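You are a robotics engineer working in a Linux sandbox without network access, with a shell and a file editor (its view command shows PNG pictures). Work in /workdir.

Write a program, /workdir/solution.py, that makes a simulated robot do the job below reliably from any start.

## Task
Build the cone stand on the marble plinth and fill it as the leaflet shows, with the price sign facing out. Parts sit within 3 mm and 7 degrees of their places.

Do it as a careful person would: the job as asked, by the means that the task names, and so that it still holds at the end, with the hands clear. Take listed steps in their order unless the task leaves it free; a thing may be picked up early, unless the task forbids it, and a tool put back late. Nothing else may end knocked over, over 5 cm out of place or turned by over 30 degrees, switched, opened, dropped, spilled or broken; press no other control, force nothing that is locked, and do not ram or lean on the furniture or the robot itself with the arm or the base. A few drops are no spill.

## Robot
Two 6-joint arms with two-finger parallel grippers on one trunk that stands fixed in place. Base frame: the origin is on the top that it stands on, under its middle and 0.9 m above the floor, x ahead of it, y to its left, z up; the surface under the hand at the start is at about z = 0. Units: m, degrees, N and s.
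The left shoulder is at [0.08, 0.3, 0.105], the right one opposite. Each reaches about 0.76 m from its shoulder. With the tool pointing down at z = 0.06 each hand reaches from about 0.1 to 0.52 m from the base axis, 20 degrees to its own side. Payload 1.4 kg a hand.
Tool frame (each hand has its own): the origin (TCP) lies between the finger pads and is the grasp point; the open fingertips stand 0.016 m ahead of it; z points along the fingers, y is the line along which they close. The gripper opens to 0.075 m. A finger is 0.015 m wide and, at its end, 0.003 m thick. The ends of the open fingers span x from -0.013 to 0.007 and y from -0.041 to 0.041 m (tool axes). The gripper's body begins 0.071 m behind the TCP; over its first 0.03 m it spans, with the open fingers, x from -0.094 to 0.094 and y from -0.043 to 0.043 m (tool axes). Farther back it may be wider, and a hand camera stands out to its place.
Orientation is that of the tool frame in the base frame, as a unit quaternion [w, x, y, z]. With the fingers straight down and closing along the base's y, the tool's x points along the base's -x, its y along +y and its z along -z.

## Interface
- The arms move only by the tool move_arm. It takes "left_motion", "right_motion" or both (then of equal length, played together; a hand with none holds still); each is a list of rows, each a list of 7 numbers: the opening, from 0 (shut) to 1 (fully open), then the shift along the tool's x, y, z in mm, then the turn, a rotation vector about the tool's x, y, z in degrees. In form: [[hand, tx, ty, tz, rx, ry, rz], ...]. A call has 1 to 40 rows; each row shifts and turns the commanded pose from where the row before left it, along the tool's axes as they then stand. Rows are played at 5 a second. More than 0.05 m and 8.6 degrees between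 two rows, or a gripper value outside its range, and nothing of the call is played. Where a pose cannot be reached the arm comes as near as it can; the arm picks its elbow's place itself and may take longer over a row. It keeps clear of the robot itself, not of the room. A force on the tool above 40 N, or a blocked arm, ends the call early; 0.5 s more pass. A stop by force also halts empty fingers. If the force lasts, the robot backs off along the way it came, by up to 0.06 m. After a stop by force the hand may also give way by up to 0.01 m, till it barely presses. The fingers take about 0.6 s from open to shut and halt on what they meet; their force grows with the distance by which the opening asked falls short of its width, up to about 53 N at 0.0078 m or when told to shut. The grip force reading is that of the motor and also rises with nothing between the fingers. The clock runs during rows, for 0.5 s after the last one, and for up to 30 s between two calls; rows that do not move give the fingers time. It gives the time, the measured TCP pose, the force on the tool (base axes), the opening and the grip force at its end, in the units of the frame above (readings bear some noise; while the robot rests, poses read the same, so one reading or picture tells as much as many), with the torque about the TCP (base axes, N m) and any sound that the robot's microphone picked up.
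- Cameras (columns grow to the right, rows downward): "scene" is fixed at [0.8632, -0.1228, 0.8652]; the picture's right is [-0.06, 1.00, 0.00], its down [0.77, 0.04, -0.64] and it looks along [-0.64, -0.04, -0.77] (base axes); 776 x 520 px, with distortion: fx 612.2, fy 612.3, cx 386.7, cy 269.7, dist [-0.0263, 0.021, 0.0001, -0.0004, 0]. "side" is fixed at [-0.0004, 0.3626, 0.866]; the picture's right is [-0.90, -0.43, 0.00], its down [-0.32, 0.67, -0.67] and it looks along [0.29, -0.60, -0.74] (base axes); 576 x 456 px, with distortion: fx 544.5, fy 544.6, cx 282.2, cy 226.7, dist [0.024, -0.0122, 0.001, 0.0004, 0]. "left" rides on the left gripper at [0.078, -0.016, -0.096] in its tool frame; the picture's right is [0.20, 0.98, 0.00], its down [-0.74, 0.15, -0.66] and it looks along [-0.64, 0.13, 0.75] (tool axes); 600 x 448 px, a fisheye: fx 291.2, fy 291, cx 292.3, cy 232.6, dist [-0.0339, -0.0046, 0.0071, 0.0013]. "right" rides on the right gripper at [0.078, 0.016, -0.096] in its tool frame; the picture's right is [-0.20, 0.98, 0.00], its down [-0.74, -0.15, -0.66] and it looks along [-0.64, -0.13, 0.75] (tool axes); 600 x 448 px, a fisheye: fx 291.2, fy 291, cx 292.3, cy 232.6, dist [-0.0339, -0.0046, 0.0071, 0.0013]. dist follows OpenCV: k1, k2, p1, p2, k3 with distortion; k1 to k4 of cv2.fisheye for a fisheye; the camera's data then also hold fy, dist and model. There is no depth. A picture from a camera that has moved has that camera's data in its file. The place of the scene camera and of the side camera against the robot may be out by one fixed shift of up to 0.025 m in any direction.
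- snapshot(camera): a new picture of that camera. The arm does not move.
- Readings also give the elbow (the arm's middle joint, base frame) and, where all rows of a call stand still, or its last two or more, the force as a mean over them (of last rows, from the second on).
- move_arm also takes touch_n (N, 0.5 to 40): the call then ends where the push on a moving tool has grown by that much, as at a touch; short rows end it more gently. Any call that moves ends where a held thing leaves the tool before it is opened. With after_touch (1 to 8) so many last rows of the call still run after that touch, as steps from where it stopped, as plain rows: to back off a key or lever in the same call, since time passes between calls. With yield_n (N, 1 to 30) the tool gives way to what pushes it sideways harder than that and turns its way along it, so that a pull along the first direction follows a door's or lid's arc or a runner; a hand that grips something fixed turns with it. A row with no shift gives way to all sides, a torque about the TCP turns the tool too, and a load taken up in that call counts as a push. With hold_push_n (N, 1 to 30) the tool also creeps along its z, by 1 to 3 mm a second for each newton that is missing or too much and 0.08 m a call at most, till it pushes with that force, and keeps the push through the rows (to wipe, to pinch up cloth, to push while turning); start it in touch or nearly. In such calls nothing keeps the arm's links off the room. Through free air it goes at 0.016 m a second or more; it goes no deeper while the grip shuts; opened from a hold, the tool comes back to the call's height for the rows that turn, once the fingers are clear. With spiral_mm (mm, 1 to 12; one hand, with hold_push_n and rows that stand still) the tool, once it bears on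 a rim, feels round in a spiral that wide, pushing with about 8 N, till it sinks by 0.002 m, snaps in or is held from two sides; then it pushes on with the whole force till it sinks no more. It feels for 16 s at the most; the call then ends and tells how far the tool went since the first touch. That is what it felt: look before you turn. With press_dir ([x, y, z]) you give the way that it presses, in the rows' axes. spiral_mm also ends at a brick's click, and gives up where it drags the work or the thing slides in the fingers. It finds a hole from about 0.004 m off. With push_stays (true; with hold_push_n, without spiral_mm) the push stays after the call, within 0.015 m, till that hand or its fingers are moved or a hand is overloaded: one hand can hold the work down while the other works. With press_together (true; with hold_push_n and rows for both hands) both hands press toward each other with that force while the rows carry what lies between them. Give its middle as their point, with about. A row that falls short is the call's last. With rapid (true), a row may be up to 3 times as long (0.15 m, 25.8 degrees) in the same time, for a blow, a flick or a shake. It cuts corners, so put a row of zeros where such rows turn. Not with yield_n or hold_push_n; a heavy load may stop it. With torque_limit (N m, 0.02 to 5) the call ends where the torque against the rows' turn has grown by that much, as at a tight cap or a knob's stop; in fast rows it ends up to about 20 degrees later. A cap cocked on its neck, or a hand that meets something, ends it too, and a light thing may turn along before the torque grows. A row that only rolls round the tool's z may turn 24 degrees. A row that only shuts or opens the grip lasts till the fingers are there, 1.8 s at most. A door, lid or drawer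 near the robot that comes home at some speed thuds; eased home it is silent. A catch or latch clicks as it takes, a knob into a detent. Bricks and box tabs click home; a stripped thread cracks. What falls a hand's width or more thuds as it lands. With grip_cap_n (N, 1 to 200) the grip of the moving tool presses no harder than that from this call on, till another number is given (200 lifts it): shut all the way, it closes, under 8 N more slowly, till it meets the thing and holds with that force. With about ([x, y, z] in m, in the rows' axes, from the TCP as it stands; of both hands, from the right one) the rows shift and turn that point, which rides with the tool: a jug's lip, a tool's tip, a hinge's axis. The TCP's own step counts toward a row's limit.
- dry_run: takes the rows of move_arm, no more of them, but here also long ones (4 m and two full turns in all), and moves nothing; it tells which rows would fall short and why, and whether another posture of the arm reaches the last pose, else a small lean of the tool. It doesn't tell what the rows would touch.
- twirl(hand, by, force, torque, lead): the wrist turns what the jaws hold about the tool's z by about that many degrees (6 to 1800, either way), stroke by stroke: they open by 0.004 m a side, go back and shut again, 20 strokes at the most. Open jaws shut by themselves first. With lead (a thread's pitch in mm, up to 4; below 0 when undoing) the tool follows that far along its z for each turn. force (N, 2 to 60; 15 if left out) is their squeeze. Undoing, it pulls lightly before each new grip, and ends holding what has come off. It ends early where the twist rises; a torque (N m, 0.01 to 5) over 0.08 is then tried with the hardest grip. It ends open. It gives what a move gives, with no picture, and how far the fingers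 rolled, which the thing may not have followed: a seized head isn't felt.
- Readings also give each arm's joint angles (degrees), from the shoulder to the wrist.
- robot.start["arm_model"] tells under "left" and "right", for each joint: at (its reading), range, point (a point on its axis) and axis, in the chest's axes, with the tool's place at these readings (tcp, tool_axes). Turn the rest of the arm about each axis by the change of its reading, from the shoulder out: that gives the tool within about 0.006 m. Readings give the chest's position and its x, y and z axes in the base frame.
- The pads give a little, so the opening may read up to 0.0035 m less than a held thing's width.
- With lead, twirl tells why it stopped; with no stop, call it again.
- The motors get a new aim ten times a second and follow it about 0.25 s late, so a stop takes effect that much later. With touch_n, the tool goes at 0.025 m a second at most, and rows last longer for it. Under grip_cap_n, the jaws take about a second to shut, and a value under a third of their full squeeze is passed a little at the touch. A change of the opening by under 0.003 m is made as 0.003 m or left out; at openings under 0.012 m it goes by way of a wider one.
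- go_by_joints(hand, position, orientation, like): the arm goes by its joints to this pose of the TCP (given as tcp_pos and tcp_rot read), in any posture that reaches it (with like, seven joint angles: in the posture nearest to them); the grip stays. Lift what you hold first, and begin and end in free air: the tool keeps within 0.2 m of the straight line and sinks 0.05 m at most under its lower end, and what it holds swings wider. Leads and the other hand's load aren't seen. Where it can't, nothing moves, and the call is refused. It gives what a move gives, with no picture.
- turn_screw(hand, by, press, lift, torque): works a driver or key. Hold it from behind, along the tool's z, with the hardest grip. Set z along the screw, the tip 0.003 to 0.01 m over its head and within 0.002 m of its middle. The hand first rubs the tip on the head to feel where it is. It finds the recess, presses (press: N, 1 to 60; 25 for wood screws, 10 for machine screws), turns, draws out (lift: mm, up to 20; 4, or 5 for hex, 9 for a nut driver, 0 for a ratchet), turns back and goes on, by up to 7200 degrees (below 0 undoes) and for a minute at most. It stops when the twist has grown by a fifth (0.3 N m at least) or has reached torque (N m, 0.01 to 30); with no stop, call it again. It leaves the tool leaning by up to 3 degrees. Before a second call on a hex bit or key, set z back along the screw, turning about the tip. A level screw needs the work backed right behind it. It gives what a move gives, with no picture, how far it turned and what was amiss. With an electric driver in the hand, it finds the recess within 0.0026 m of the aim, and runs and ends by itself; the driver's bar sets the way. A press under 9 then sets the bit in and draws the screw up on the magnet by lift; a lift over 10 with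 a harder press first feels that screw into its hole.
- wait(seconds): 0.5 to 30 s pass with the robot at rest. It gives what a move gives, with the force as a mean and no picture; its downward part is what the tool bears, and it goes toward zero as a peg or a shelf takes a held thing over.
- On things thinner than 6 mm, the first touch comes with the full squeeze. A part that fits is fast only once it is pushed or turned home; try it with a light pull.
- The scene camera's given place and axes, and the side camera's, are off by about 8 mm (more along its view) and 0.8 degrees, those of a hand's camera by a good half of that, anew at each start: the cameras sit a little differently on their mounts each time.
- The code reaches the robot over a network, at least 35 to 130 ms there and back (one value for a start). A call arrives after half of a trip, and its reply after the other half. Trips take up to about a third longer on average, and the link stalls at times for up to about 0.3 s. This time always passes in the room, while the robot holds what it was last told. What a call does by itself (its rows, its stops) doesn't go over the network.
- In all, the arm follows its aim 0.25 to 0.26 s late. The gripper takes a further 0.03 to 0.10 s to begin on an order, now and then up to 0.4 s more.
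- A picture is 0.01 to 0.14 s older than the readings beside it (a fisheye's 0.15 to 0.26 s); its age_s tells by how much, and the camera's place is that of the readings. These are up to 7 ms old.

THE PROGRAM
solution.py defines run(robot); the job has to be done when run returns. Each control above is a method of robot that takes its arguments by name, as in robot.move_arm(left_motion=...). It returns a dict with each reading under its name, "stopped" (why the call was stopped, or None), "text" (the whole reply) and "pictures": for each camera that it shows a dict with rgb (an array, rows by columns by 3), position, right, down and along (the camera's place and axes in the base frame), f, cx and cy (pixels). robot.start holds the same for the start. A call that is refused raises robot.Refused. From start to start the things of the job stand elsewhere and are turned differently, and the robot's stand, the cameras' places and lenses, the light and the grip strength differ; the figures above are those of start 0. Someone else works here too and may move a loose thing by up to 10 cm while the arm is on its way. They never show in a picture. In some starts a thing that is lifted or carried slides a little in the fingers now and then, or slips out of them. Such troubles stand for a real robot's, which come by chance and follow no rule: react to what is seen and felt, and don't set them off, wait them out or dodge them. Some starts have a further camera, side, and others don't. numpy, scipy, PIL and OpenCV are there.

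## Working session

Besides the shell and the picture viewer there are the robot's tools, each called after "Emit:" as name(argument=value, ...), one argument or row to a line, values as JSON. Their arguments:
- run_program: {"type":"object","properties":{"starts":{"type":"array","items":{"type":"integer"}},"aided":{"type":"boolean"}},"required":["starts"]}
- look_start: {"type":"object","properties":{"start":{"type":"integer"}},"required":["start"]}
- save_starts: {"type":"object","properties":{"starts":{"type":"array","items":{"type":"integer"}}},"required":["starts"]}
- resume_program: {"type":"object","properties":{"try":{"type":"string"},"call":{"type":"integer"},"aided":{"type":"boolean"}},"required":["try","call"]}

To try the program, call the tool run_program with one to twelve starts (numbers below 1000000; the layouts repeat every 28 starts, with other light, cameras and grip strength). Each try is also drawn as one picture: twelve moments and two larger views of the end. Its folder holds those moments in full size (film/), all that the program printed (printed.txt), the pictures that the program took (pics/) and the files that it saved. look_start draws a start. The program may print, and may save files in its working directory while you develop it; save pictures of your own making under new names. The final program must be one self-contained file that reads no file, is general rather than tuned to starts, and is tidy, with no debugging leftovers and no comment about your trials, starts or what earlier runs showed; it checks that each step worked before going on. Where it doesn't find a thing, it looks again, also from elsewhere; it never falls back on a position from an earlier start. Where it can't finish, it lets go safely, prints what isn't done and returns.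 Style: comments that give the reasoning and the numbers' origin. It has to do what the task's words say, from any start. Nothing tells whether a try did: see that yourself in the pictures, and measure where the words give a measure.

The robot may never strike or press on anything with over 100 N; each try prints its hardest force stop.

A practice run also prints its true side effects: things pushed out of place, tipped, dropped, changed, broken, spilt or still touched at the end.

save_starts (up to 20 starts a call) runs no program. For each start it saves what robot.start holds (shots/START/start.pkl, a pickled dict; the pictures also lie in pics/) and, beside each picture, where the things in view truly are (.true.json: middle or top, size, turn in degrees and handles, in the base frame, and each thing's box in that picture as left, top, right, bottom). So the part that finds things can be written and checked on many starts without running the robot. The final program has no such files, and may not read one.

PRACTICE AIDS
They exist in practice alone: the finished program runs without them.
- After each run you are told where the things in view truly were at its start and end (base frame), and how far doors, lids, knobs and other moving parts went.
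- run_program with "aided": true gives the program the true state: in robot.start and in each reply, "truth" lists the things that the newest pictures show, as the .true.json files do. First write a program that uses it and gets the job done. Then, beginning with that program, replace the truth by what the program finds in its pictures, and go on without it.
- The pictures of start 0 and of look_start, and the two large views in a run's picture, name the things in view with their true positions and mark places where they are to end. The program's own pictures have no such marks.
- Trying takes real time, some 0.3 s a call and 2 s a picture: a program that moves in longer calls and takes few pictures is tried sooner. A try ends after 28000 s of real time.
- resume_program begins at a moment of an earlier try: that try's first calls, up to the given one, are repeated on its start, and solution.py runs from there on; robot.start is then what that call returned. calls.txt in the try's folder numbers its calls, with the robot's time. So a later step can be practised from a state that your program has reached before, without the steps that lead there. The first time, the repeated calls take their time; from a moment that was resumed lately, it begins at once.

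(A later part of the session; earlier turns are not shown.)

```bash
cd /workdir; cat src/p4*.py
```

```text
# ---------------------------------------------------------------- seeing

def ramp(value, low, high):
    return np.clip((value - low) / (high - low), 0, 1)


class Picture:
    """A picture, with a map from 0 to about 1 for each colour of the things."""
    CLEAR_DROP = 0.3  # a fall in a colour map that surely is an edge
    EDGE_NOISE = 0.8  # px; more than one sample's scatter, since neighbours err together

    def __init__(self, camera, rgb):
        self.camera = camera
        rgb = rgb.astype(np.float32)
        high, low = rgb.max(2), rgb.min(2)
        grey = rgb[(high > 60) & (high < 250) & (high - low < 0.16 * high)]  # steel, floor, marble
        self.rgb = rgb * (grey.mean() / grey.mean(0)) if len(grey) > 2000 else rgb
        smooth = cv2.GaussianBlur(self.rgb, (0, 0), 0.7)
        high, low = smooth.max(2), smooth.min(2)
        r, g, b = np.moveaxis(smooth / (high + 8)[..., None], -1, 0)
        level = max(np.percentile(low, 93), 150)
        self.colours = np.stack([
            ramp(np.log((low + 8) / level), -1.5, 0.3) * 1.3,
            1 - ramp(high / level, 0.15, 0.55),
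            ramp(r - g, 0.04, 0.15) * ramp(g - b, 0.03, 0.16) * ramp(g - b, 0.43, 0.33),
            ramp(r - g, 0.06, 0.16) * ramp(r - g, 0.55, 0.45) * ramp(g - b, 0.08, 0.01) * ramp(high / level, 0.15, 0.3),
            ramp(r - g, 0.42, 0.58) * ramp(g - b, 0.2, 0.1),
            ramp(g - b, 0.3, 0.45) * ramp(r - g, 0.42, 0.3) * ramp(r - g, -0.08, 0.04),
            ramp(g - r, 0.12, 0.35) * ramp(g - b, 0.05, 0.2)], -1).astype(np.float32)

    def colour_at(self, points, colours):
        """The colour maps at points of the camera's frame; NaN outside the picture."""
        pixels = self.camera.project(points)
        inside = self.camera.covers(pixels)
        u, v = np.moveaxis(np.where(inside[..., None], pixels + 0.5, 0).astype(int), -1, 0)
        return np.where(inside, self.colours[v, u, colours], np.nan)

    def contrast(self, shape, poses, width, pick):
        """For many poses at once: how much of the outline has its colour inside, and not outside,
        at a distance of so many pixels."""
        eye = inv(poses)[..., :3, 3]
        points, across, showing = shape.outline(eye, pick)
        step = across * (width / self.camera.focal[0] * norm(points - eye[..., None, :], axis=-1))[..., None]
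        inner, outer = (self.colour_at(moved(poses, points + way * step), shape.colours[pick])
                        for way in (-1, 1))
        return np.nansum(np.clip((inner - outer) / (2 * self.CLEAR_DROP), -0.5, 1) * showing, -1)

    def edge_offsets(self, points, steps, colours, reach):
        """How many steps from each point its edge lies (NaN if none is within reach), and
        whether its colour is there before the point, and beyond it.

        The colour map picks the edge, or else, as for wood before wood, a sharp change of shade.
        The picture's own steepest change then places it finely."""
        offsets = np.arange(-reach - 2, reach + 2.1, 0.5)
        pixels = self.camera.project(points[:, None] + offsets[:, None] * steps[:, None])
        rows = np.arange(len(points))
        profile = np.zeros(pixels.shape[:2], np.float32)
        for colour in np.unique(colours):
            profile[colours == colour] = cv2.remap(self.colours[..., colour], pixels[colours == colour],
                                                   None, cv2.INTER_LINEAR)
        shades = cv2.remap(self.rgb, pixels, None, cv2.INTER_CUBIC)
        change = norm(shades[:, :-2] - shades[:, 2:], axis=-1)
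        sharpness = change[:, 2:-2] / (norm(shades[:, 3:-3], axis=-1) + 60) * (profile[:, :-6] > 0.5)
        drop = np.maximum(profile[:, :-6] - profile[:, 6:], np.minimum(sharpness * 2.2, 0.6 * self.CLEAR_DROP + sharpness / 10))
        best = np.argmax(drop * np.exp(-0.5 * (offsets[3:-3] / reach) ** 2), 1)
        near = np.clip(best[:, None] + 2 + np.arange(-2, 3), 1, change.shape[1] - 2)
        peak = near[rows, change[rows[:, None], near].argmax(1)]
        before, at, after = (change[rows, peak + i] for i in (-1, 0, 1))
        fine = np.clip(0.5 * (before - after) / np.minimum(before - 2 * at + after, -1e-3), -1, 1)
        found = drop[rows, best] > 0.35 * self.CLEAR_DROP
        return (np.where(found, offsets[peak + 1] + 0.5 * fine, np.nan),
                profile[:, offsets < 0].max(1) > 0.4, profile[:, offsets > 1].min(1) > 0.4)


def edge_jacobian(camera, points, across, eye):
    """How many pixels each edge sample moves across itself for a step of the thing."""
    return np.c_[across, np.cross(points, across)] * (camera.focal[0] / norm(points - eye, axis=1))[:, None]


class Fit:
    """A shape's outline fitted to a picture, from an expected pose in the camera's frame.

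    pose, information: the result, and how well the picture alone fixes it.
    expected, matched: how many samples should show, and how many of these lie on an edge.
    blind: how many of the others have the thing's colour on both sides, and so tell little.
    absent: the share of all that lacks this colour.
    convincing: those samples match that tell the shape's size, as they must for a new find."""

    def __init__(self, picture, shape, expected_pose, cov, visible):
        self.picture, self.shape = picture, shape
        self.pose, self.information = expected_pose, np.zeros((6, 6))
        self.matched, self.blind, self.absent, self.convincing = 0, 0, 1, False
        self.pick = visible(expected_pose)
        if len(self.pick) >= 12:
            self.scatter(cov)
            self.pick = visible(self.pose)
        self.expected = len(self.pick)
        if self.expected >= 12:
            self.refine(expected_pose, inv(cov))

    @property
    def share(self):
        return self.matched / max(self.expected - self.blind / 2, 12)

    def edges(self):
        eye = inv(self.pose)[:3, 3]
        points, across, showing = self.shape.outline(eye, self.pick)
        return points, across, showing, edge_jacobian(self.picture.camera, points, across, eye)

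    def scatter(self, cov):
        """Tries many poses and closes in on the best, until the outline is within a pixel or two."""
        J, pick = self.edges()[3], self.pick[::len(self.pick) // 90 + 1]
        weight, mean = inv(cov), np.zeros(6)
        for _ in range(8):
            blur = np.sqrt(dot(J @ cov, J).mean())
            if blur < 1.2:
                break
            steps = RANDOM.multivariate_normal(mean, 1.5 * cov, int(min(150 * blur, 1500)), method='cholesky')
            scores = self.picture.contrast(self.shape, self.pose @ motion(steps), np.clip(0.6 * blur, 1.5, 7), pick)
            best = steps[np.argsort(0.25 * dot(steps @ weight, steps) - scores)[:16]]
            mean, cov = best.mean(0), 0.9 * np.cov(best.T) + 0.05 * cov
        self.pose = self.pose @ motion(mean)

    def refine(self, expected_pose, weight):
        """Robust least squares on the edges' offsets. Two more unknowns widen the whole outline,
        which would otherwise pass for nearness: blur, by about 0.3 px, and the shade round a dark
        patch, by about 0.6 mm."""
        prior = np.eye(8)
        prior[:6, :6] = weight
        for reach in (5, 4, 3, 2, 2):
            points, across, showing, J = self.edges()
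            px_per_mm, colours = norm(J[:, :3], axis=1), self.shape.colours[self.pick]
            steps = across / px_per_mm[:, None] @ self.pose[:3, :3].T
            offsets, inside, outside = self.picture.edge_offsets(moved(self.pose, points), steps, colours, reach)
            found = showing & ~np.isnan(offsets)
            shade = 0.6 * px_per_mm * (colours == DARK) * dot(across, self.shape.edges[self.pick, 6:9])
            J, offsets = np.c_[J, np.full(len(J), 0.3), shade][found], offsets[found]
            pull, step = prior @ np.r_[step_between(self.pose, expected_pose), 0, 0], np.zeros(8)
            for scale in np.array([2, 1, 0.6, 0.5]) * max(1, reach / 2.5):
                trust = 1 / (1 + ((offsets - J @ step) / scale) ** 2) / Picture.EDGE_NOISE ** 2
                normal = (J.T * trust) @ J
                step = np.linalg.solve(normal + prior, J.T @ (trust * offsets) + pull)
            self.pose = self.pose @ motion(step[:6])
        found[found] = abs(offsets - J @ step) < np.hypot(1, J[:, 7])
        telling = self.shape.telling[self.pick]
        self.convincing = (found & telling).sum() >= max(0.55 * telling.sum(), 9)
        self.matched, self.blind, self.absent = found.sum(), (inside & outside & ~found).sum(), 1 - inside.mean()
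        sharp = normal[:6, :6] - normal[:6, 6:] @ np.linalg.solve((normal + prior)[6:, 6:], normal[6:, :6])
        self.information = np.linalg.solve(np.eye(6) + sharp @ self.shape.roughness, sharp)
        # The filter has its own prior, so it gets the pose with this fit's prior taken out again.
        away = step_between(expected_pose, self.pose)
        self.seen = self.pose @ motion(np.linalg.solve(sharp + 0.05 * weight, weight @ away))


class Scene:
    """Everything on the table: the two arms and the things, known or not yet."""
    POLE = np.array([(0, 0, z, 50 if z < 100 else 25) for z in range(25, 700, 35)], float)
    SELF_GAP = 25
    TABLE = np.array([[60, -760], [640, 660]])  # where things may be: what the arms can reach

    def __init__(self, start):
        self.belief = Belief()
        self.arms = [Arm(self.belief, side, start) for side in ('right', 'left')]
        self.overview = FixedCamera(self.belief, 'scene', start['pictures']['scene'])
        self.things, self.keep_out = [], []

    def new(self, name, shape, flat=False):
        self.things.append(Thing(self.belief, name, shape, flat))
        return self.things[-1]

    def solids(self, without=()):
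        return [(solid, thing.pose @ solid.frame) for thing in self.things
                if thing.known and thing not in without for solid in thing.shape.solids]

    def cargo(self, carrier):
        return [thing for thing in self.things if thing.carrier is carrier and thing.local is not None]

    def in_sight(self, camera, view, points, solids, balls):
        """Which points (base frame) the camera at this pose has in its picture and unhidden."""
        seen = camera.covers(camera.project(moved(inv(view), points)))
        eye = view[:3, 3]
        rays, centres = points[seen] - eye, balls[:, :3] - eye
        apart = norm(centres, axis=1) > balls[:, 3] + 25  # leaves out the camera's own housing
        along = np.clip(rays @ centres[apart].T / dot(rays, rays)[:, None], 0, 1)
        misses = norm(along[..., None] * rays[:, None] - centres[apart], axis=2) - balls[apart, 3]
        seen[seen] = misses.min(1) > 1.5
        for solid, frame in solids:
            if seen.any():
                back = inv(frame)
                seen[seen] = ~solid.blocks(moved(back, eye[None])[0], moved(back, points[seen]))
        return seen

    def visible(self, camera, view, shape, T, solids, balls):
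        """The numbers of the edge samples that show, of a shape at the pose T."""
        points, _, showing = shape.outline((inv(T) @ view)[:3, 3])
        own = [(solid, T @ solid.frame) for solid in shape.solids]
        return np.flatnonzero(showing)[self.in_sight(camera, view, moved(T, points[showing]), own + solids, balls)]

    def robot_balls(self):
        return np.vstack([arm.balls() for arm in self.arms] + [self.POLE])

    def fit(self, picture, thing, expected, cov):
        camera, solids, balls = picture.camera, self.solids([thing]), self.robot_balls()
        return Fit(picture, thing.shape, expected, cov,
                   lambda T: self.visible(camera, camera.pose, thing.shape, camera.pose @ T, solids, balls))

    def clearance(self, balls, without):
        """The least distance from some balls to the things."""
        return min((solid.distance(moved(inv(frame), balls[:, :3])) - balls[:, 3]).min()
                   for solid, frame in self.solids(without))

    def study(self, picture, subjects=()):
        """Tracks the known things in a picture, and searches it for the others and for the missed.

        Returns the things that showed. A thing that merely fits badly counts as missed only if
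        it is among the subjects of the picture, since chance views are often poor."""
        seen = set()
        for thing in self.things:
            if thing.known:
                thing.loosen(thing.leeway / (25 if thing.held else 80))  # keeps the filter open to news
                if self.track(picture, thing, thing in subjects):
                    seen.add(thing)
                    thing.misses, thing.confirmed = 0, True
        for thing in self.things:
            astray = thing.misses + (thing in subjects) > 1 or not (thing.confirmed or thing.carrier)
            if astray and not thing.held and self.detect(picture, thing):
                for each in [thing, *self.cargo(thing)]:
                    each.misses, each.confirmed = 0, False
        return seen

    def track(self, picture, thing, insist):
        """Corrects the belief by a thing's outline near its believed place; True if it is there."""
        camera, belief = picture.camera, self.belief
        expected, cov = belief.doubt(camera, thing)
        if not camera.resolves(thing.shape, expected):
            return False
        fit = self.fit(picture, thing, expected, cov)
        if fit.expected < 20:
            return False
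        if fit.share < 0.6 or belief.surprise(camera, thing, fit) > 25 or not (thing.confirmed or fit.convincing):
            enough = 30 if insist else max(0.4 * thing.shape.outline(inv(expected)[:3, 3])[2].sum(), 30)
            if fit.expected < enough and not insist:
                return False
            enough = max(enough, fit.matched * (0.95 if fit.share > 0.7 else 1.2))  # only a better fit will do
            for times in (1, 3, 8)[:1 + insist + (insist and thing.held)]:  # it may have been nudged, or have slid
                wide = self.fit(picture, thing, expected, cov + thing.scatter(times * thing.leeway))
                if wide.convincing and wide.share > 0.7 and wide.matched >= enough:
                    thing.loosen(times * thing.leeway)
                    fit = wide
                    break
            else:
                thing.misses += fit.share < 0.45 and (insist or fit.absent > 0.6)
                return False
        belief.correct(camera, thing, fit)
        return True

    def detect(self, picture, thing):
        """Looks for a thing anywhere in a picture, and puts it there if it is found: in one of its
        seats, lying at rest or, if it has been seen before, also leaning on something."""
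        camera, tries = picture.camera, []
        staying = self.fit(picture, thing, *self.belief.doubt(camera, thing)).matched if thing.known else 0
        for lean in (0, 20)[:1 + (not thing.flat and (thing.known or thing.last_spot is not None))]:
            guesses = self.guesses(picture, thing, lean)
            guesses += [seat.pose for seat in thing.seats if seat.carrier.known and not lean]
            # The outline may hardly tell the two ways round apart.
            guesses += [shift(*T[:3, 3]) @ HALF_TURN @ pose(T[:3, :3], np.zeros(3)) for T in guesses]
            tries += [(*self.weigh(picture, thing, T, 4 + lean / 3), T, lean) for T in guesses]
        for score, fit, T, lean in sorted(tries, key=lambda one: one[0] * (one[3] / 200 - 1))[:3]:  # leaning is rarer
            if score > 0 and fit.matched > 1.25 * staying:
                before = thing.carrier, thing.local, self.belief.cov.copy()
                thing.put(None, T, spread((100, 100, 0.1), (0.03, 0.03, 30)) if thing.flat
                          else spread((50, 50, 6 + lean / 3), (8 + lean / 2, 8 + lean / 2, 30)))
                if self.belief.surprise(camera, thing, fit) < 30:
                    self.belief.correct(camera, thing, fit)
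                    return True
                thing.carrier, thing.local, self.belief.cov = before
        return False

    def weigh(self, picture, thing, guess, degrees):
        """Fits a thing, and what it carries, near a guessed pose. Returns a score, which is above
        zero if it is there, and the fit."""
        camera, shape = picture.camera, thing.shape
        expected = inv(camera.pose) @ guess
        if not camera.resolves(shape, expected):
            return 0, None
        fit = self.fit(picture, thing, expected, np.diag(spread(degrees * (shape.size / 160 + 0.5), degrees) ** 2))
        whole = shape.outline(inv(fit.pose)[:3, 3])[2].sum()
        if not fit.convincing or fit.matched < max((0.6 if thing.flat else 0.74) * fit.expected, 0.4 * whole, 25):
            return 0, None
        pixels = camera.project(moved(fit.pose, fit.edges()[0]))
        breadth = np.sqrt(np.linalg.eigvalsh(np.cov(pixels.T))[0])  # seen edge-on, it would fit any straight edge
        if breadth < 3.5 + shape.size / 100 or not self.is_filled(picture, thing, fit):
            return 0, None
        fits = [fit] + [self.fit(picture, load, fit.pose @ load.local, np.diag(spread(1.5, 1) ** 2))
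                        for load in self.cargo(thing)]
        matched, expected = sum(one.matched for one in fits), sum(one.expected for one in fits)
        return (2 * matched - expected) * (matched > 0.62 * expected), fit

    def is_filled(self, picture, thing, fit):
        """Whether a fitted outline has the thing's colour all over, and is not that of its like."""
        camera = picture.camera
        points = moved(camera.pose @ fit.pose, thing.shape.balls[:, :3])
        for other in self.things:
            if other is not thing and other.known and not other.misses and other.shape.colour == thing.shape.colour:
                if norm(other.pose[:3, 3] - (camera.pose @ fit.pose)[:3, 3]) < 0.25 * min(thing.shape.size, other.shape.size):
                    return False
        points = points[self.in_sight(camera, camera.pose, points, self.solids([thing]), self.robot_balls())]
        colours = picture.colour_at(moved(inv(camera.pose), points), thing.shape.colour)
        return len(points) > 0 and (colours > 0.5).mean() > 0.5

    def guesses(self, picture, thing, lean):
        """Poses in which the thing may rest, leaning by about so many degrees; the likeliest first.

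        Each guess puts a random point of the thing under a random pixel of its colour. A few
        inner points weed out most guesses, and the outline ranks the rest."""
        camera, shape = picture.camera, thing.shape
        view, eye = camera.pose, camera.pose[:3, 3]
        levels = [0] if thing.flat else [0, BOARD_TOP] + [0, BOARD_TOP, HOLDER_TOP] * (thing.last_spot is not None)
        pixels = np.argwhere(picture.colours[::3, ::3, shape.colour] > 0.75)[:, ::-1] * 3
        rays = camera.rays(RANDOM.permutation(pixels)[:1500]) @ view[:3, :3].T
        rays = rays[rays[:, 2] < -0.1]
        spots = eye + rays * ((max(levels) + 25 - eye[2]) / rays[:, 2:])
        rays = rays[self.on_table(spots) & self.in_sight(camera, view, spots, self.solids([thing]), self.robot_balls())]
        if len(rays) < 8:
            return []
        count = min(300 * len(rays), 30000)
        body = RANDOM.permutation(shape.balls[:, :3])
        poses = (turn(Z, RANDOM.uniform(0, 2 * np.pi, count)) @ turn(X, RANDOM.normal(0, lean * DEG, count))
                 @ turn(Z, RANDOM.uniform(0, 2 * np.pi, count)) @ RANDOM.choice(shape.rests, count))
        sunk = moved(poses, body[:30])[..., 2].min(1) if lean else 0
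        poses[:, 2, 3] += RANDOM.choice(levels, count) - np.minimum(sunk, 0)
        anchors, rays = moved(poses, RANDOM.choice(body, count)[:, None])[:, 0], RANDOM.choice(rays, count)
        poses[:, :3, 3] += eye + rays * ((anchors[:, 2:] - eye[2]) / rays[:, 2:]) - anchors
        poses = poses[self.on_table(poses[:, :3, 3]) & camera.resolves(shape, inv(view) @ poses)]
        filled = np.nansum(picture.colour_at(moved(inv(view) @ poses, body[:16]), shape.colour) > 0.6, -1)
        poses = poses[np.argsort(-filled)[:6000]]
        scores = picture.contrast(shape, inv(view) @ poses, np.clip(shape.size / 30, 4, 9),
                                  slice(None, None, len(shape.edges) // 130 + 1))
        guesses = []
        for T in poses[np.argsort(-scores)[:60]]:
            if all(norm(moved(T, body[:16]) - moved(other, body[:16]), axis=1).mean() > shape.size / 6
                   for other in guesses):
                guesses.append(T)
        return guesses[:4]

    def on_table(self, points):
        return ((points[:, :2] > self.TABLE[0]) & (points[:, :2] < self.TABLE[1])).all(1)
```

```bash
cd /workdir; cat src/p5*.py src/p6*.py
```

```text
# ---------------------------------------------------------------- planning

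BACK_OFF = 45  # a hand comes to a grasp, and leaves it, along this much of its own z
HAND_CAMERA = np.array([78, 0, -96])  # in the tool's frame, midway between the left's and the right's


class Grasps:
    """The ways to pinch a shape: tool poses in its frame, with the widths and a cost for each."""

    def __init__(self, shape, families):
        """A family is (point, closing axis, angles of the fingers from straight down, cost)."""
        solid, tools, widths, costs = shape.solids[0], [], [], []
        for point, closing, angles, cost in families:
            # The greatest depths let the tips skim over the table for a plate that lies flat.
            for angle, way, depth in itertools.product(angles, (1, -1), (3, 9, 12.5, 15, 18)[:5 if solid.thickness else 3]):
                y, z = way * closing, rotation(angle * DEG * closing) @ -Z
                tool = pose(np.array([np.cross(y, z), y, z]).T, point - depth * z)
                width = self.width(solid, inv(solid.frame) @ tool, depth)
                palm = hand_balls('left', 0)[2 * len(FINGER):]
                if width and (solid.distance(moved(inv(solid.frame) @ tool, palm[:, :3])) > palm[:, 3] + 4).all():
                    tools.append(tool)
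                    widths.append(width)
                    costs.append(cost + 0.5 * (depth - 3))  # the very tips hold less well
        self.tools, self.widths, self.costs = np.array(tools), np.array(widths), np.array(costs)

    @staticmethod
    def width(solid, tool, depth):
        """The gap at which the fingers meet the solid; None if they would not meet it near their
        tips, or with less than 30 mm² of a pad."""
        along, back, _ = np.array(FINGER_SECTIONS).T
        face = np.array([(x, 0, z) for z in np.arange(15, -50, -2.0)
                         for x in np.arange(7.5, np.interp(-z, -along, back), -2.0)])
        halves = np.arange(1, GAP_OPEN / 2, 0.5)
        inside = solid.distance(moved(tool, face[:, None] + np.outer(halves, Y))) < 0
        widths = 2 * (inside * halves).max(1)
        near = norm(face - depth * Z, axis=1) < 13
        touching = near & (widths > max(widths.max() - 1.5, 0))
        return widths.max() if 4 * touching.sum() >= (30 if solid.thickness else 1) else None


TAKING, LEAVING = 6, 4  # what each finger has to spare as the hand comes for a thing, or leaves it


def opening(width, spare):
    return np.minimum(width + 2 * spare, GAP_OPEN)


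class Planner:
    """Clearance, paths, views and grasps for one arm among the things as they are now believed.

    without: things to leave out. alone: the other arm will be out of the way by then."""
    LEVERS = np.array([600, 600, 500, 260, 220, 140])  # how far a joint's radian moves the hand

    def __init__(self, scene, arm, without=(), alone=False):
        self.scene, self.arm = scene, arm
        self.load = moved_balls(arm.held.local, arm.held.shape.balls) if arm.held else np.zeros((0, 4))
        self.solids = [(solid, inv(frame)) for solid, frame in scene.solids([arm.held, *without])]
        self.solids += [(solid, inv(solid.frame)) for solid in scene.keep_out]
        other = scene.arms[arm is scene.arms[0]]
        # The robot refuses to come within about 4 cm of itself.
        bulk = arm_balls(other.frames)[:3] if alone else np.vstack([other.balls()[2 * len(FINGER):], [*other.pose[:3, 3], 25]])
        self.robot = np.vstack([bulk, scene.POLE]) + [0, 0, 0, 30]

    def clearance(self, postures, gap, loaded=True):
        """The least distance to anything in each posture; gap is one number or one for each."""
        frames = link_frames(self.arm.base, postures)
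        hand = np.tile(hand_balls(self.arm.side, 0), (len(postures), 1, 1))
        hand[:, :len(FINGER), 1] += np.reshape(gap, (-1, 1)) / 2
        hand[:, len(FINGER):2 * len(FINGER), 1] -= np.reshape(gap, (-1, 1)) / 2
        hand[:, 2 * len(FINGER):, 3] += 2
        hand[..., :3] = moved(frames[:, 6], hand[..., :3])
        links = arm_balls(frames) + [0, 0, 0, 5]
        bulky = np.concatenate([hand[:, 2 * len(FINGER):], hand[:, [1, len(FINGER) + 1]]], 1)
        balls = np.concatenate([hand, links[:, 4:]] + [moved_balls(frames[:, 6], self.load)] * loaded, 1)
        least = np.minimum((balls[..., 2] - balls[..., 3]).min(1), self.apart(bulky, links[:, :7]) - self.scene.SELF_GAP)
        least = np.minimum(least, self.apart(np.concatenate([bulky, links[:, 9:]], 1), self.robot[None]))
        for solid, back in self.solids:
            near = solid.box_distance(moved(back, frames[:, 6, :3, 3])) < 330
            points, radii = moved(back, balls[near, :, :3]), balls[near, :, 3]
            distances = solid.box_distance(points) - radii
            close = distances < 40
            distances[close] = solid.distance(points[close]) - radii[close]
            least[near] = np.minimum(least[near], distances.min(1))
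        return least

    @staticmethod
    def apart(these, those):
        squares = (dot(these[..., :3], these[..., :3])[..., None] + dot(those[..., :3], those[..., :3])[:, None]
                   - 2 * these[..., :3] @ np.swapaxes(those[..., :3], 1, 2))
        return (np.sqrt(abs(squares)) - these[..., 3:] - those[:, None, :, 3]).min((1, 2))

    def between(self, a, b, step_mm):
        return np.linspace(a, b, int(norm((b - a) * self.LEVERS) / step_mm) + 2)

    def route(self, goal, gap, margin):
        """Postures from the present one to the goal, straight between them (RRT-connect), or None.

        Near its two ends a path need only keep the clearance that these have."""
        start = self.arm.posture(self.arm.pose)
        ends = np.array([start, goal])
        tight = np.minimum(self.clearance(ends, gap) - 1.5, margin)

        def free(a, b):
            postures = self.between(a, b, 14)
            away = norm((postures[:, None] - ends) * self.LEVERS, axis=2)
            needed = np.minimum((tight + 0.12 * np.maximum(away - 15, 0)).min(1), margin)
            return all((self.clearance(postures[i::4], gap) > needed[i::4]).all() for i in range(min(4, len(postures))))

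        trees = [[(start, None)], [(goal, None)]]

        def grow(tree, target, reach):
            nearest = min(tree, key=lambda node: norm((node[0] - target) * self.LEVERS))
            share = min(1, reach / (norm((target - nearest[0]) * self.LEVERS) + 1e-9))
            posture = nearest[0] + share * (target - nearest[0])
            if free(nearest[0], posture):
                tree.append((posture, nearest))
                return tree[-1]

        def branch(node):
            return branch(node[1]) + [node[0]] if node else []

        if free(start, goal):
            return [start, goal]
        for count in range(1000):
            mine, theirs = trees[count % 2], trees[1 - count % 2]
            target = np.clip(RANDOM.normal(ends[RANDOM.integers(2)] - [0, 0.3, 0, 0, 0, 0], 0.5),
                             JOINT_LOW + 8 * DEG, JOINT_HIGH - 8 * DEG)
            target[2] = max(target[2], -55 * DEG)
            node = grow(mine, target, RANDOM.choice([40, 120, 250]))
            joint = node and grow(theirs, node[0], np.inf)
            if joint:
                path = (branch(node) + branch(joint)[-2::-1])[::1 if mine is trees[0] else -1]
                break
        else:
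            return None
        for _ in range(25):  # cuts corners
            if len(path) > 2:
                i, j = np.sort(RANDOM.choice(len(path) - 1, 2, replace=False))
                a, b = (path[k] + RANDOM.choice([0, 0.5, 1]) * (path[k + 1] - path[k]) for k in (i, j))
                if free(a, b):
                    path = path[:i + 1] + [a, b] + path[j + 1:]
                    path = path[:1] + [b for a, b in zip(path, path[1:]) if norm(b - a) > 1e-6]
        return path

    def views(self, target, distances, margin):
        """Random free postures in which the camera has the target above or between the fingertips."""
        size = 5000
        rise = np.arcsin(RANDOM.uniform(0.25, 1, size))
        aims = (shift(*target) @ turn(Z, RANDOM.uniform(0, 2 * np.pi, size)) @ turn(Y, np.pi / 2 + rise)
                @ shift(0, 0, -RANDOM.uniform(*distances, size)) @ turn(Z, RANDOM.uniform(0, 2 * np.pi, size))
                @ turn(X, RANDOM.uniform(-24, -6, size) * DEG) @ turn(Y, RANDOM.uniform(-18, 18, size) * DEG))
        postures = self.arm.posture(aims @ inv(self.arm.camera.mount))
        postures = postures[self.arm.room(postures) > 5 * DEG][:400]
        if not all(thing.flat or thing.is_sure for thing in self.scene.things):  # it may lie anywhere
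            hands = moved(link_frames(self.arm.base, postures)[:, 6], hand_balls(self.arm.side, GAP_OPEN)[:, :3])
            postures = postures[hands[..., 2].min(1) > 100]
        for gap in (self.arm.gap, 0, GAP_OPEN / 2, GAP_OPEN):  # the fingers may open or shut there
            if len(postures):
                postures = postures[self.clearance(postures, gap) > margin]
        return postures

    def outlook(self, posture):
        """The joints' frames, the camera's pose and the robot's balls in a posture."""
        frames = link_frames(self.arm.base, posture)
        other = self.scene.arms[self.arm is self.scene.arms[0]]
        balls = np.vstack([moved_balls(frames[6], hand_balls(self.arm.side, self.arm.gap)), arm_balls(frames),
                           moved_balls(frames[6], self.load), other.balls(), self.scene.POLE])
        return frames, frames[6] @ self.arm.camera.mount, balls

    def lesson(self, posture, things):
        """How much a picture of these things from a posture would teach the filter, in nats. Of a
        held thing and another, only that counts which tells how they lie to each other."""
        camera, cov = self.arm.camera, self.scene.belief.cov
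        frames, view, balls = self.outlook(posture)
        rows = [np.zeros((1, len(cov)))]
        for thing in things:
            T = thing.pose
            pick = self.scene.visible(camera, view, thing.shape, T, self.scene.solids([thing, self.arm.held]), balls)
            if len(pick) >= 25:
                eye = (inv(T) @ view)[:3, 3]
                J = edge_jacobian(camera, *thing.shape.outline(eye, pick)[:2], eye)
                rows.append(np.linalg.qr(J, 'r') / Picture.EDGE_NOISE @ adjoint(inv(T))
                            @ (thing.sensitivity(len(cov)) - camera.sensitivity(len(cov), frames)))
        H = np.vstack(rows)
        beside = np.zeros_like(cov)
        if things[0].held and things[1:]:
            G = self.scene.belief.relation(things[1], things[0])[1]
            beside = cov - cov @ G.T @ np.linalg.solve(G @ cov @ G.T, G @ cov)
        whole, wasted = (np.linalg.slogdet(np.eye(len(H)) + H @ each @ H.T)[1] for each in (cov, beside))
        return (whole - wasted) / 2

    def coverage(self, posture, points):
        """The share of these points that the camera would see from a posture."""
        _, view, balls = self.outlook(posture)
        return self.scene.in_sight(self.arm.camera, view, points, self.scene.solids([self.arm.held]), balls).mean()

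    def merits(self, tools, widths, spare, rise):
        """Scores tool poses for taking or leaving a thing that goes straight up by `rise`.

        Above zero is fit for use: about 10 for plenty of room, less as joints or things come close."""
        ways = np.stack([tools, tools @ shift(0, 0, -BACK_OFF / 2), tools @ shift(0, 0, -BACK_OFF),
                         shift(0, 0, rise / 2) @ tools, shift(0, 0, rise) @ tools], 1)
        postures = self.arm.posture(ways)
        merit = np.minimum(self.arm.room(postures).min(1) / DEG - 2, 10)
        merit[merit <= 0] = -np.inf
        for way, slack in enumerate([0, 0, 3, 0, 3]):
            left = merit > -10
            if left.any():
                gaps = opening(widths[left], spare) if way < 3 else widths[left]
                merit[left] = np.minimum(merit[left], 2 * (self.clearance(postures[left, way], gaps, False) - slack))
        return np.where(merit > -10, merit, -np.inf)

    def best_tools(self, shape, at, tools, widths, spare, rise):
        """For each grasp, its best merit and tool pose over the symmetries of a thing at a pose."""
        options = at @ shape.symmetries[:, None] @ tools
        merit = self.merits(options.reshape(-1, 4, 4), np.tile(widths, len(options)), spare, rise).reshape(options.shape[:2])
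        merit -= 2 * (1 + options[..., 2, 2])  # a leaning hand is a little less sure, and so is a blind one
        eyes, middle = (options @ self.arm.camera.mount)[..., :3, 3], at[:3, 3] + rise / 2 * Z
        merit -= 3 * np.any([solid.blocks(moved(back, middle[None])[0], moved(back, eyes.reshape(-1, 3)))
                             for solid, back in self.solids], 0).reshape(merit.shape)
        for failed in self.arm.setbacks[-4:]:  # what went wrong once is better done another way
            apart = (options - failed)[..., :3, :] / [0.5, 0.5, 0.5, 60]
            merit -= 5 * np.exp(-(apart ** 2).sum((-1, -2)))
        best, each = merit.argmax(0), np.arange(len(tools))
        return merit[best, each], options[best, each]


def standard_grasps(upright, shelf, sign, cones):
    """Cheapest are the grasps that hold firmly and that the hand's own camera sees well."""
    fan = np.arange(-105, 106, 15)
    upright.grasps = Grasps(upright, [(24 * Z, Y, fan, 0), (36 * Z, X, fan, 1), (-3 * Z, X, (-90, 90), 4)])
    shelf.grasps = Grasps(shelf, [(x * X, Y, fan[2:-2], abs(x) / 15) for x in (-34, 0, 34)])
    sign.grasps = Grasps(sign, [(17 * Z, X, fan, 0), (8 * Z, X, fan, 0.5), (15 * Z, Y, fan, 0), (21 * Z, Y, fan[4:-4], 0)])
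    grasps = Grasps(cones[0], [(height * Z, Y, range(0, 136, 15), cost)
                               for height, cost in ((44, 1), (34, 0), (20, 1), (0, 3), (-20, 6))])
    eyes = moved(grasps.tools, HAND_CAMERA[None])[:, 0] - ConeShape.TIP * Z
    grasps.costs += 5 * (unit(eyes)[:, 2] > np.cos(25 * DEG))  # from there the rim hides the flanks
    for cone in cones:
        cone.grasps = grasps



# ---------------------------------------------------------------- moving and looking

class Mover:
    """Drives the arms and their cameras, and keeps the scene up to date."""
    # Spots on the table whose surroundings cover it.
    SPOTS = np.array([(470, -130), (260, -40), (290, -400), (430, 250), (500, 80), (450, 470), (300, -220),
                      (230, 200), (280, -600), (560, 330), (480, -480), (150, -100), (260, 480)])

    def __init__(self, robot):
        self.robot, self.scene = robot, Scene(robot.start)
        self.arms = self.scene.arms
        self.watcher = None  # an arm that looks on while the other works

    def other(self, arm):
        return self.arms[arm is self.arms[0]]

    def order(self, control, **arguments):
        try:
            reply = control(**arguments)
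        except self.robot.Refused as refusal:
            raise Trouble(f'the robot refused: {refusal}')
        for arm in self.arms:
            arm.take(reply)
        return reply

    def play(self, arm, commands, rest=2, **options):
        """Plays commanded poses, a row each, then rows at rest. Returns why it stopped, if it did."""
        commands = [arm.command, *commands]
        commands[1:] = [T for a, b in zip(commands, commands[1:]) for T in straight(a, b, 45, 8.4)[1:]]  # a row's limits
        commands += commands[-1:] * rest
        for first in range(0, len(commands) - 1, 40):
            part = commands[first:first + 41]
            rows = [[float(arm.grip), *(step_between(a, b) / spread(1, 1)).tolist()] for a, b in zip(part, part[1:])]
            reply = self.order(self.robot.move_arm, **{arm.side + '_motion': rows}, **options)
            stop = reply['stopped'] or ('out of reach' if 'out of reach' in reply['text'] else None)
            arm.command = arm.read if stop else part[-1]  # after a stop the robot goes on from where it is
            if stop and arm.held:
                self.order(self.robot.wait, seconds=1.5)  # empty fingers need a second to shut
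            if arm.held and arm.gap < 2:
                thing, arm.held = arm.held, None
                thing.lose()
                raise Trouble(f'the {thing.name} slipped out of the fingers')
            if stop:
                return stop

    def set_gap(self, arm, gap, **options):
        arm.grip = gap / GAP_OPEN
        self.play(arm, [], rest=4, **options)

    def relax(self, arm):
        """Takes the command back to where the tool is, so that it stops pushing."""
        self.play(arm, straight(arm.command, arm.read)[1:], rest=1)
        arm.strain(3)

    def travel(self, arm, goal, margin=15):
        """Goes round all that is known to a posture."""
        planner = Planner(self.scene, arm)
        gap = max(arm.gap, arm.grip * GAP_OPEN)
        path = planner.route(goal, gap, margin) or planner.route(goal, gap, 0.6 * margin)
        if not path:
            raise Trouble(f'no free way for the {arm.side} arm')
        commands = []
        for a, b in zip(path, path[1:]):
            steps = planner.between(a, b, 16 if arm.held else 20)[1:]
            commands += [arm.reading_for(posture) for posture in [*steps, b]]  # pauses at corners
        stop = self.play(arm, [*straight(arm.command, arm.reading_for(path[0]))[1:], *commands])
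        if arm.held:
            arm.held.loosen(arm.held.leeway / 3)
        if stop:
            raise Trouble(f'the {arm.side} arm stopped on its way: {stop}')
        # Summed over many rows, the robot's command drifts from this copy of it. In free air the
        # reading scatters round the command, so it sets the copy right little by little.
        arm.command = arm.command @ motion(step_between(arm.command, arm.read) / 5)

    def glide(self, arm, tool, step_mm=7, **options):
        """Moves the tool straight to a true pose nearby.

        The soft joints lag behind their command by about the same amount there as here, so the
        command moves by just the change that the readings are to make."""
        posture = arm.posture(tool)
        if arm.room(posture) < 0:
            raise Trouble(f'the {arm.side} arm cannot reach where it should go')
        goal = arm.reading_for(posture)
        command = pose(arm.command[:3, :3] @ arm.read[:3, :3].T @ goal[:3, :3],
                       arm.command[:3, 3] - arm.read[:3, 3] + goal[:3, 3])
        return self.play(arm, straight(arm.command, command, step_mm)[1:], **options)

    def steer(self, arm, aim, points, tolerance, subjects):
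        """Brings the tool to aim(), a pose that hangs on what is believed, looking as it goes.

        The joints stick and slip by some 0.2 degrees, so each move ends about a millimetre off,
        at random: it is repeated until these points of the tool happen to be within tolerance.
        Returns the things that the last pictures showed."""
        def error():
            tool = aim()
            return max(norm((moved(tool, points) - moved(arm.pose, points)) * [1, 1, 0.6], axis=1).max(),
                       0.5 * tolerance * norm(step_between(arm.pose, tool)[3:]) / DEG)

        free_lag = (arm.command - arm.read)[:3, 3]
        for _ in range(3):
            for attempt in range(7):
                if error() < tolerance * (1 + 0.08 * attempt):
                    break
                stop = self.glide(arm, aim())
                if stop or norm((arm.command - arm.read)[:3, 3] - free_lag) > 12:  # about 12 N
                    self.relax(arm)
                    raise Trouble(f'the {arm.side} hand is held up: {stop or "something is in its way"}')
            seen = self.look_on(arm, subjects)
            if error() < 1.5 * tolerance or not all(thing.is_sure for thing in subjects):
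                break
        return seen

    def park(self, arm):
        """Folds an empty arm up at its own side, out of the other's way."""
        posture = np.array([65 if arm.side == 'left' else -65, -25, 10, -45, 0, 0]) * DEG
        if arm is self.watcher:
            self.watcher = None
        if not arm.held and abs(arm.posture(arm.pose) - posture).max() > 8 * DEG:
            self.travel(arm, posture)

    def look(self, camera, subjects=()):
        """Takes a picture and studies it; returns the things that showed."""
        shot = self.robot.snapshot(camera=camera.name)['pictures'][camera.name]
        return self.scene.study(Picture(camera, shot['rgb']), subjects)

    def look_on(self, arm, subjects):
        """Looks at an arm's work with its own camera, and with the watcher's if there is one."""
        seen = self.look(arm.camera, subjects)
        return seen | self.look(self.watcher.camera, subjects) if self.watcher else seen

    def go_to_view(self, arm, target, distances, worth, margin=20):
        """Goes to the view of a point that is worth most, the nearer first if all else is equal."""
        planner, here = Planner(self.scene, arm), arm.posture(arm.pose)
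        candidates = (posture for _ in range(8) for posture in planner.views(target, distances, margin))
        postures = list(itertools.islice(candidates, 90 if self.other(arm).held else 32))  # a watcher has few good views
        values = [worth(planner, posture) - norm((posture - here) * planner.LEVERS) / 1500 for posture in postures]
        for best in np.argsort(values)[::-1][:3]:
            try:
                self.travel(arm, postures[best], margin)
                return True
            except Trouble as trouble:
                print(trouble)
        return False

    def inspect(self, arm, things, distances=(140, 250)):
        """Looks at things from where that teaches most; returns the things that showed."""
        target = np.mean([moved(thing.pose, thing.shape.balls[:, :3]).mean(0) for thing in things], 0)
        if self.go_to_view(arm, target, distances, lambda planner, posture: planner.lesson(posture, things)):
            return self.look(arm.camera, things[:1])
        return set()

    def arm_for(self, spot, rank=0):
        """The arm that is nearest to a spot (or the farther one), once the other has made room."""
        arm = sorted(self.arms, key=lambda arm: norm(arm.base[:2, 3] - spot[:2]))[rank]
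        self.park(self.other(arm))
        return arm

    def survey(self, spot):
        """Takes a picture of a spot's surroundings."""
        arm = self.arm_for(spot)
        patch = np.c_[np.vstack([disc(radius, *spot)[::4] for radius in (50, 110, 170)]), np.full(48, 30)]
        if self.go_to_view(arm, np.r_[spot, 20], (260, 400),
                           lambda planner, posture: 10 * planner.coverage(posture, patch), 25):
            self.look(arm.camera)

    def overlook(self):
        for arm in self.arms:
            self.park(arm)
        self.look(self.scene.overview)

    def locate(self, thing):
        """Makes sure by a close look where a thing is. If it is not where it was, the search
        begins with the overview and goes on round that place, in ever wider circles."""
        last = thing.pose[:2, 3] if thing.known else thing.last_spot
        spots = sorted(self.SPOTS, key=lambda spot: norm(spot - last))
        for count, spot in enumerate([None, last, last, *spots[:4], None, last, *spots]):
            for attempt in range(4):
                again = count % 4 == 3 and not attempt  # a poor view may have missed it where it is
                if thing.known and (thing.misses < 2 or again):
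                    if thing in self.inspect(self.arm_for(thing.pose[:3, 3], int(attempt == 2)), [thing]):
                        return
            thing.misses = max(thing.misses, 2)
            self.overlook() if spot is None else self.survey(spot)
        raise Trouble(f'the {thing.name} cannot be found')
```

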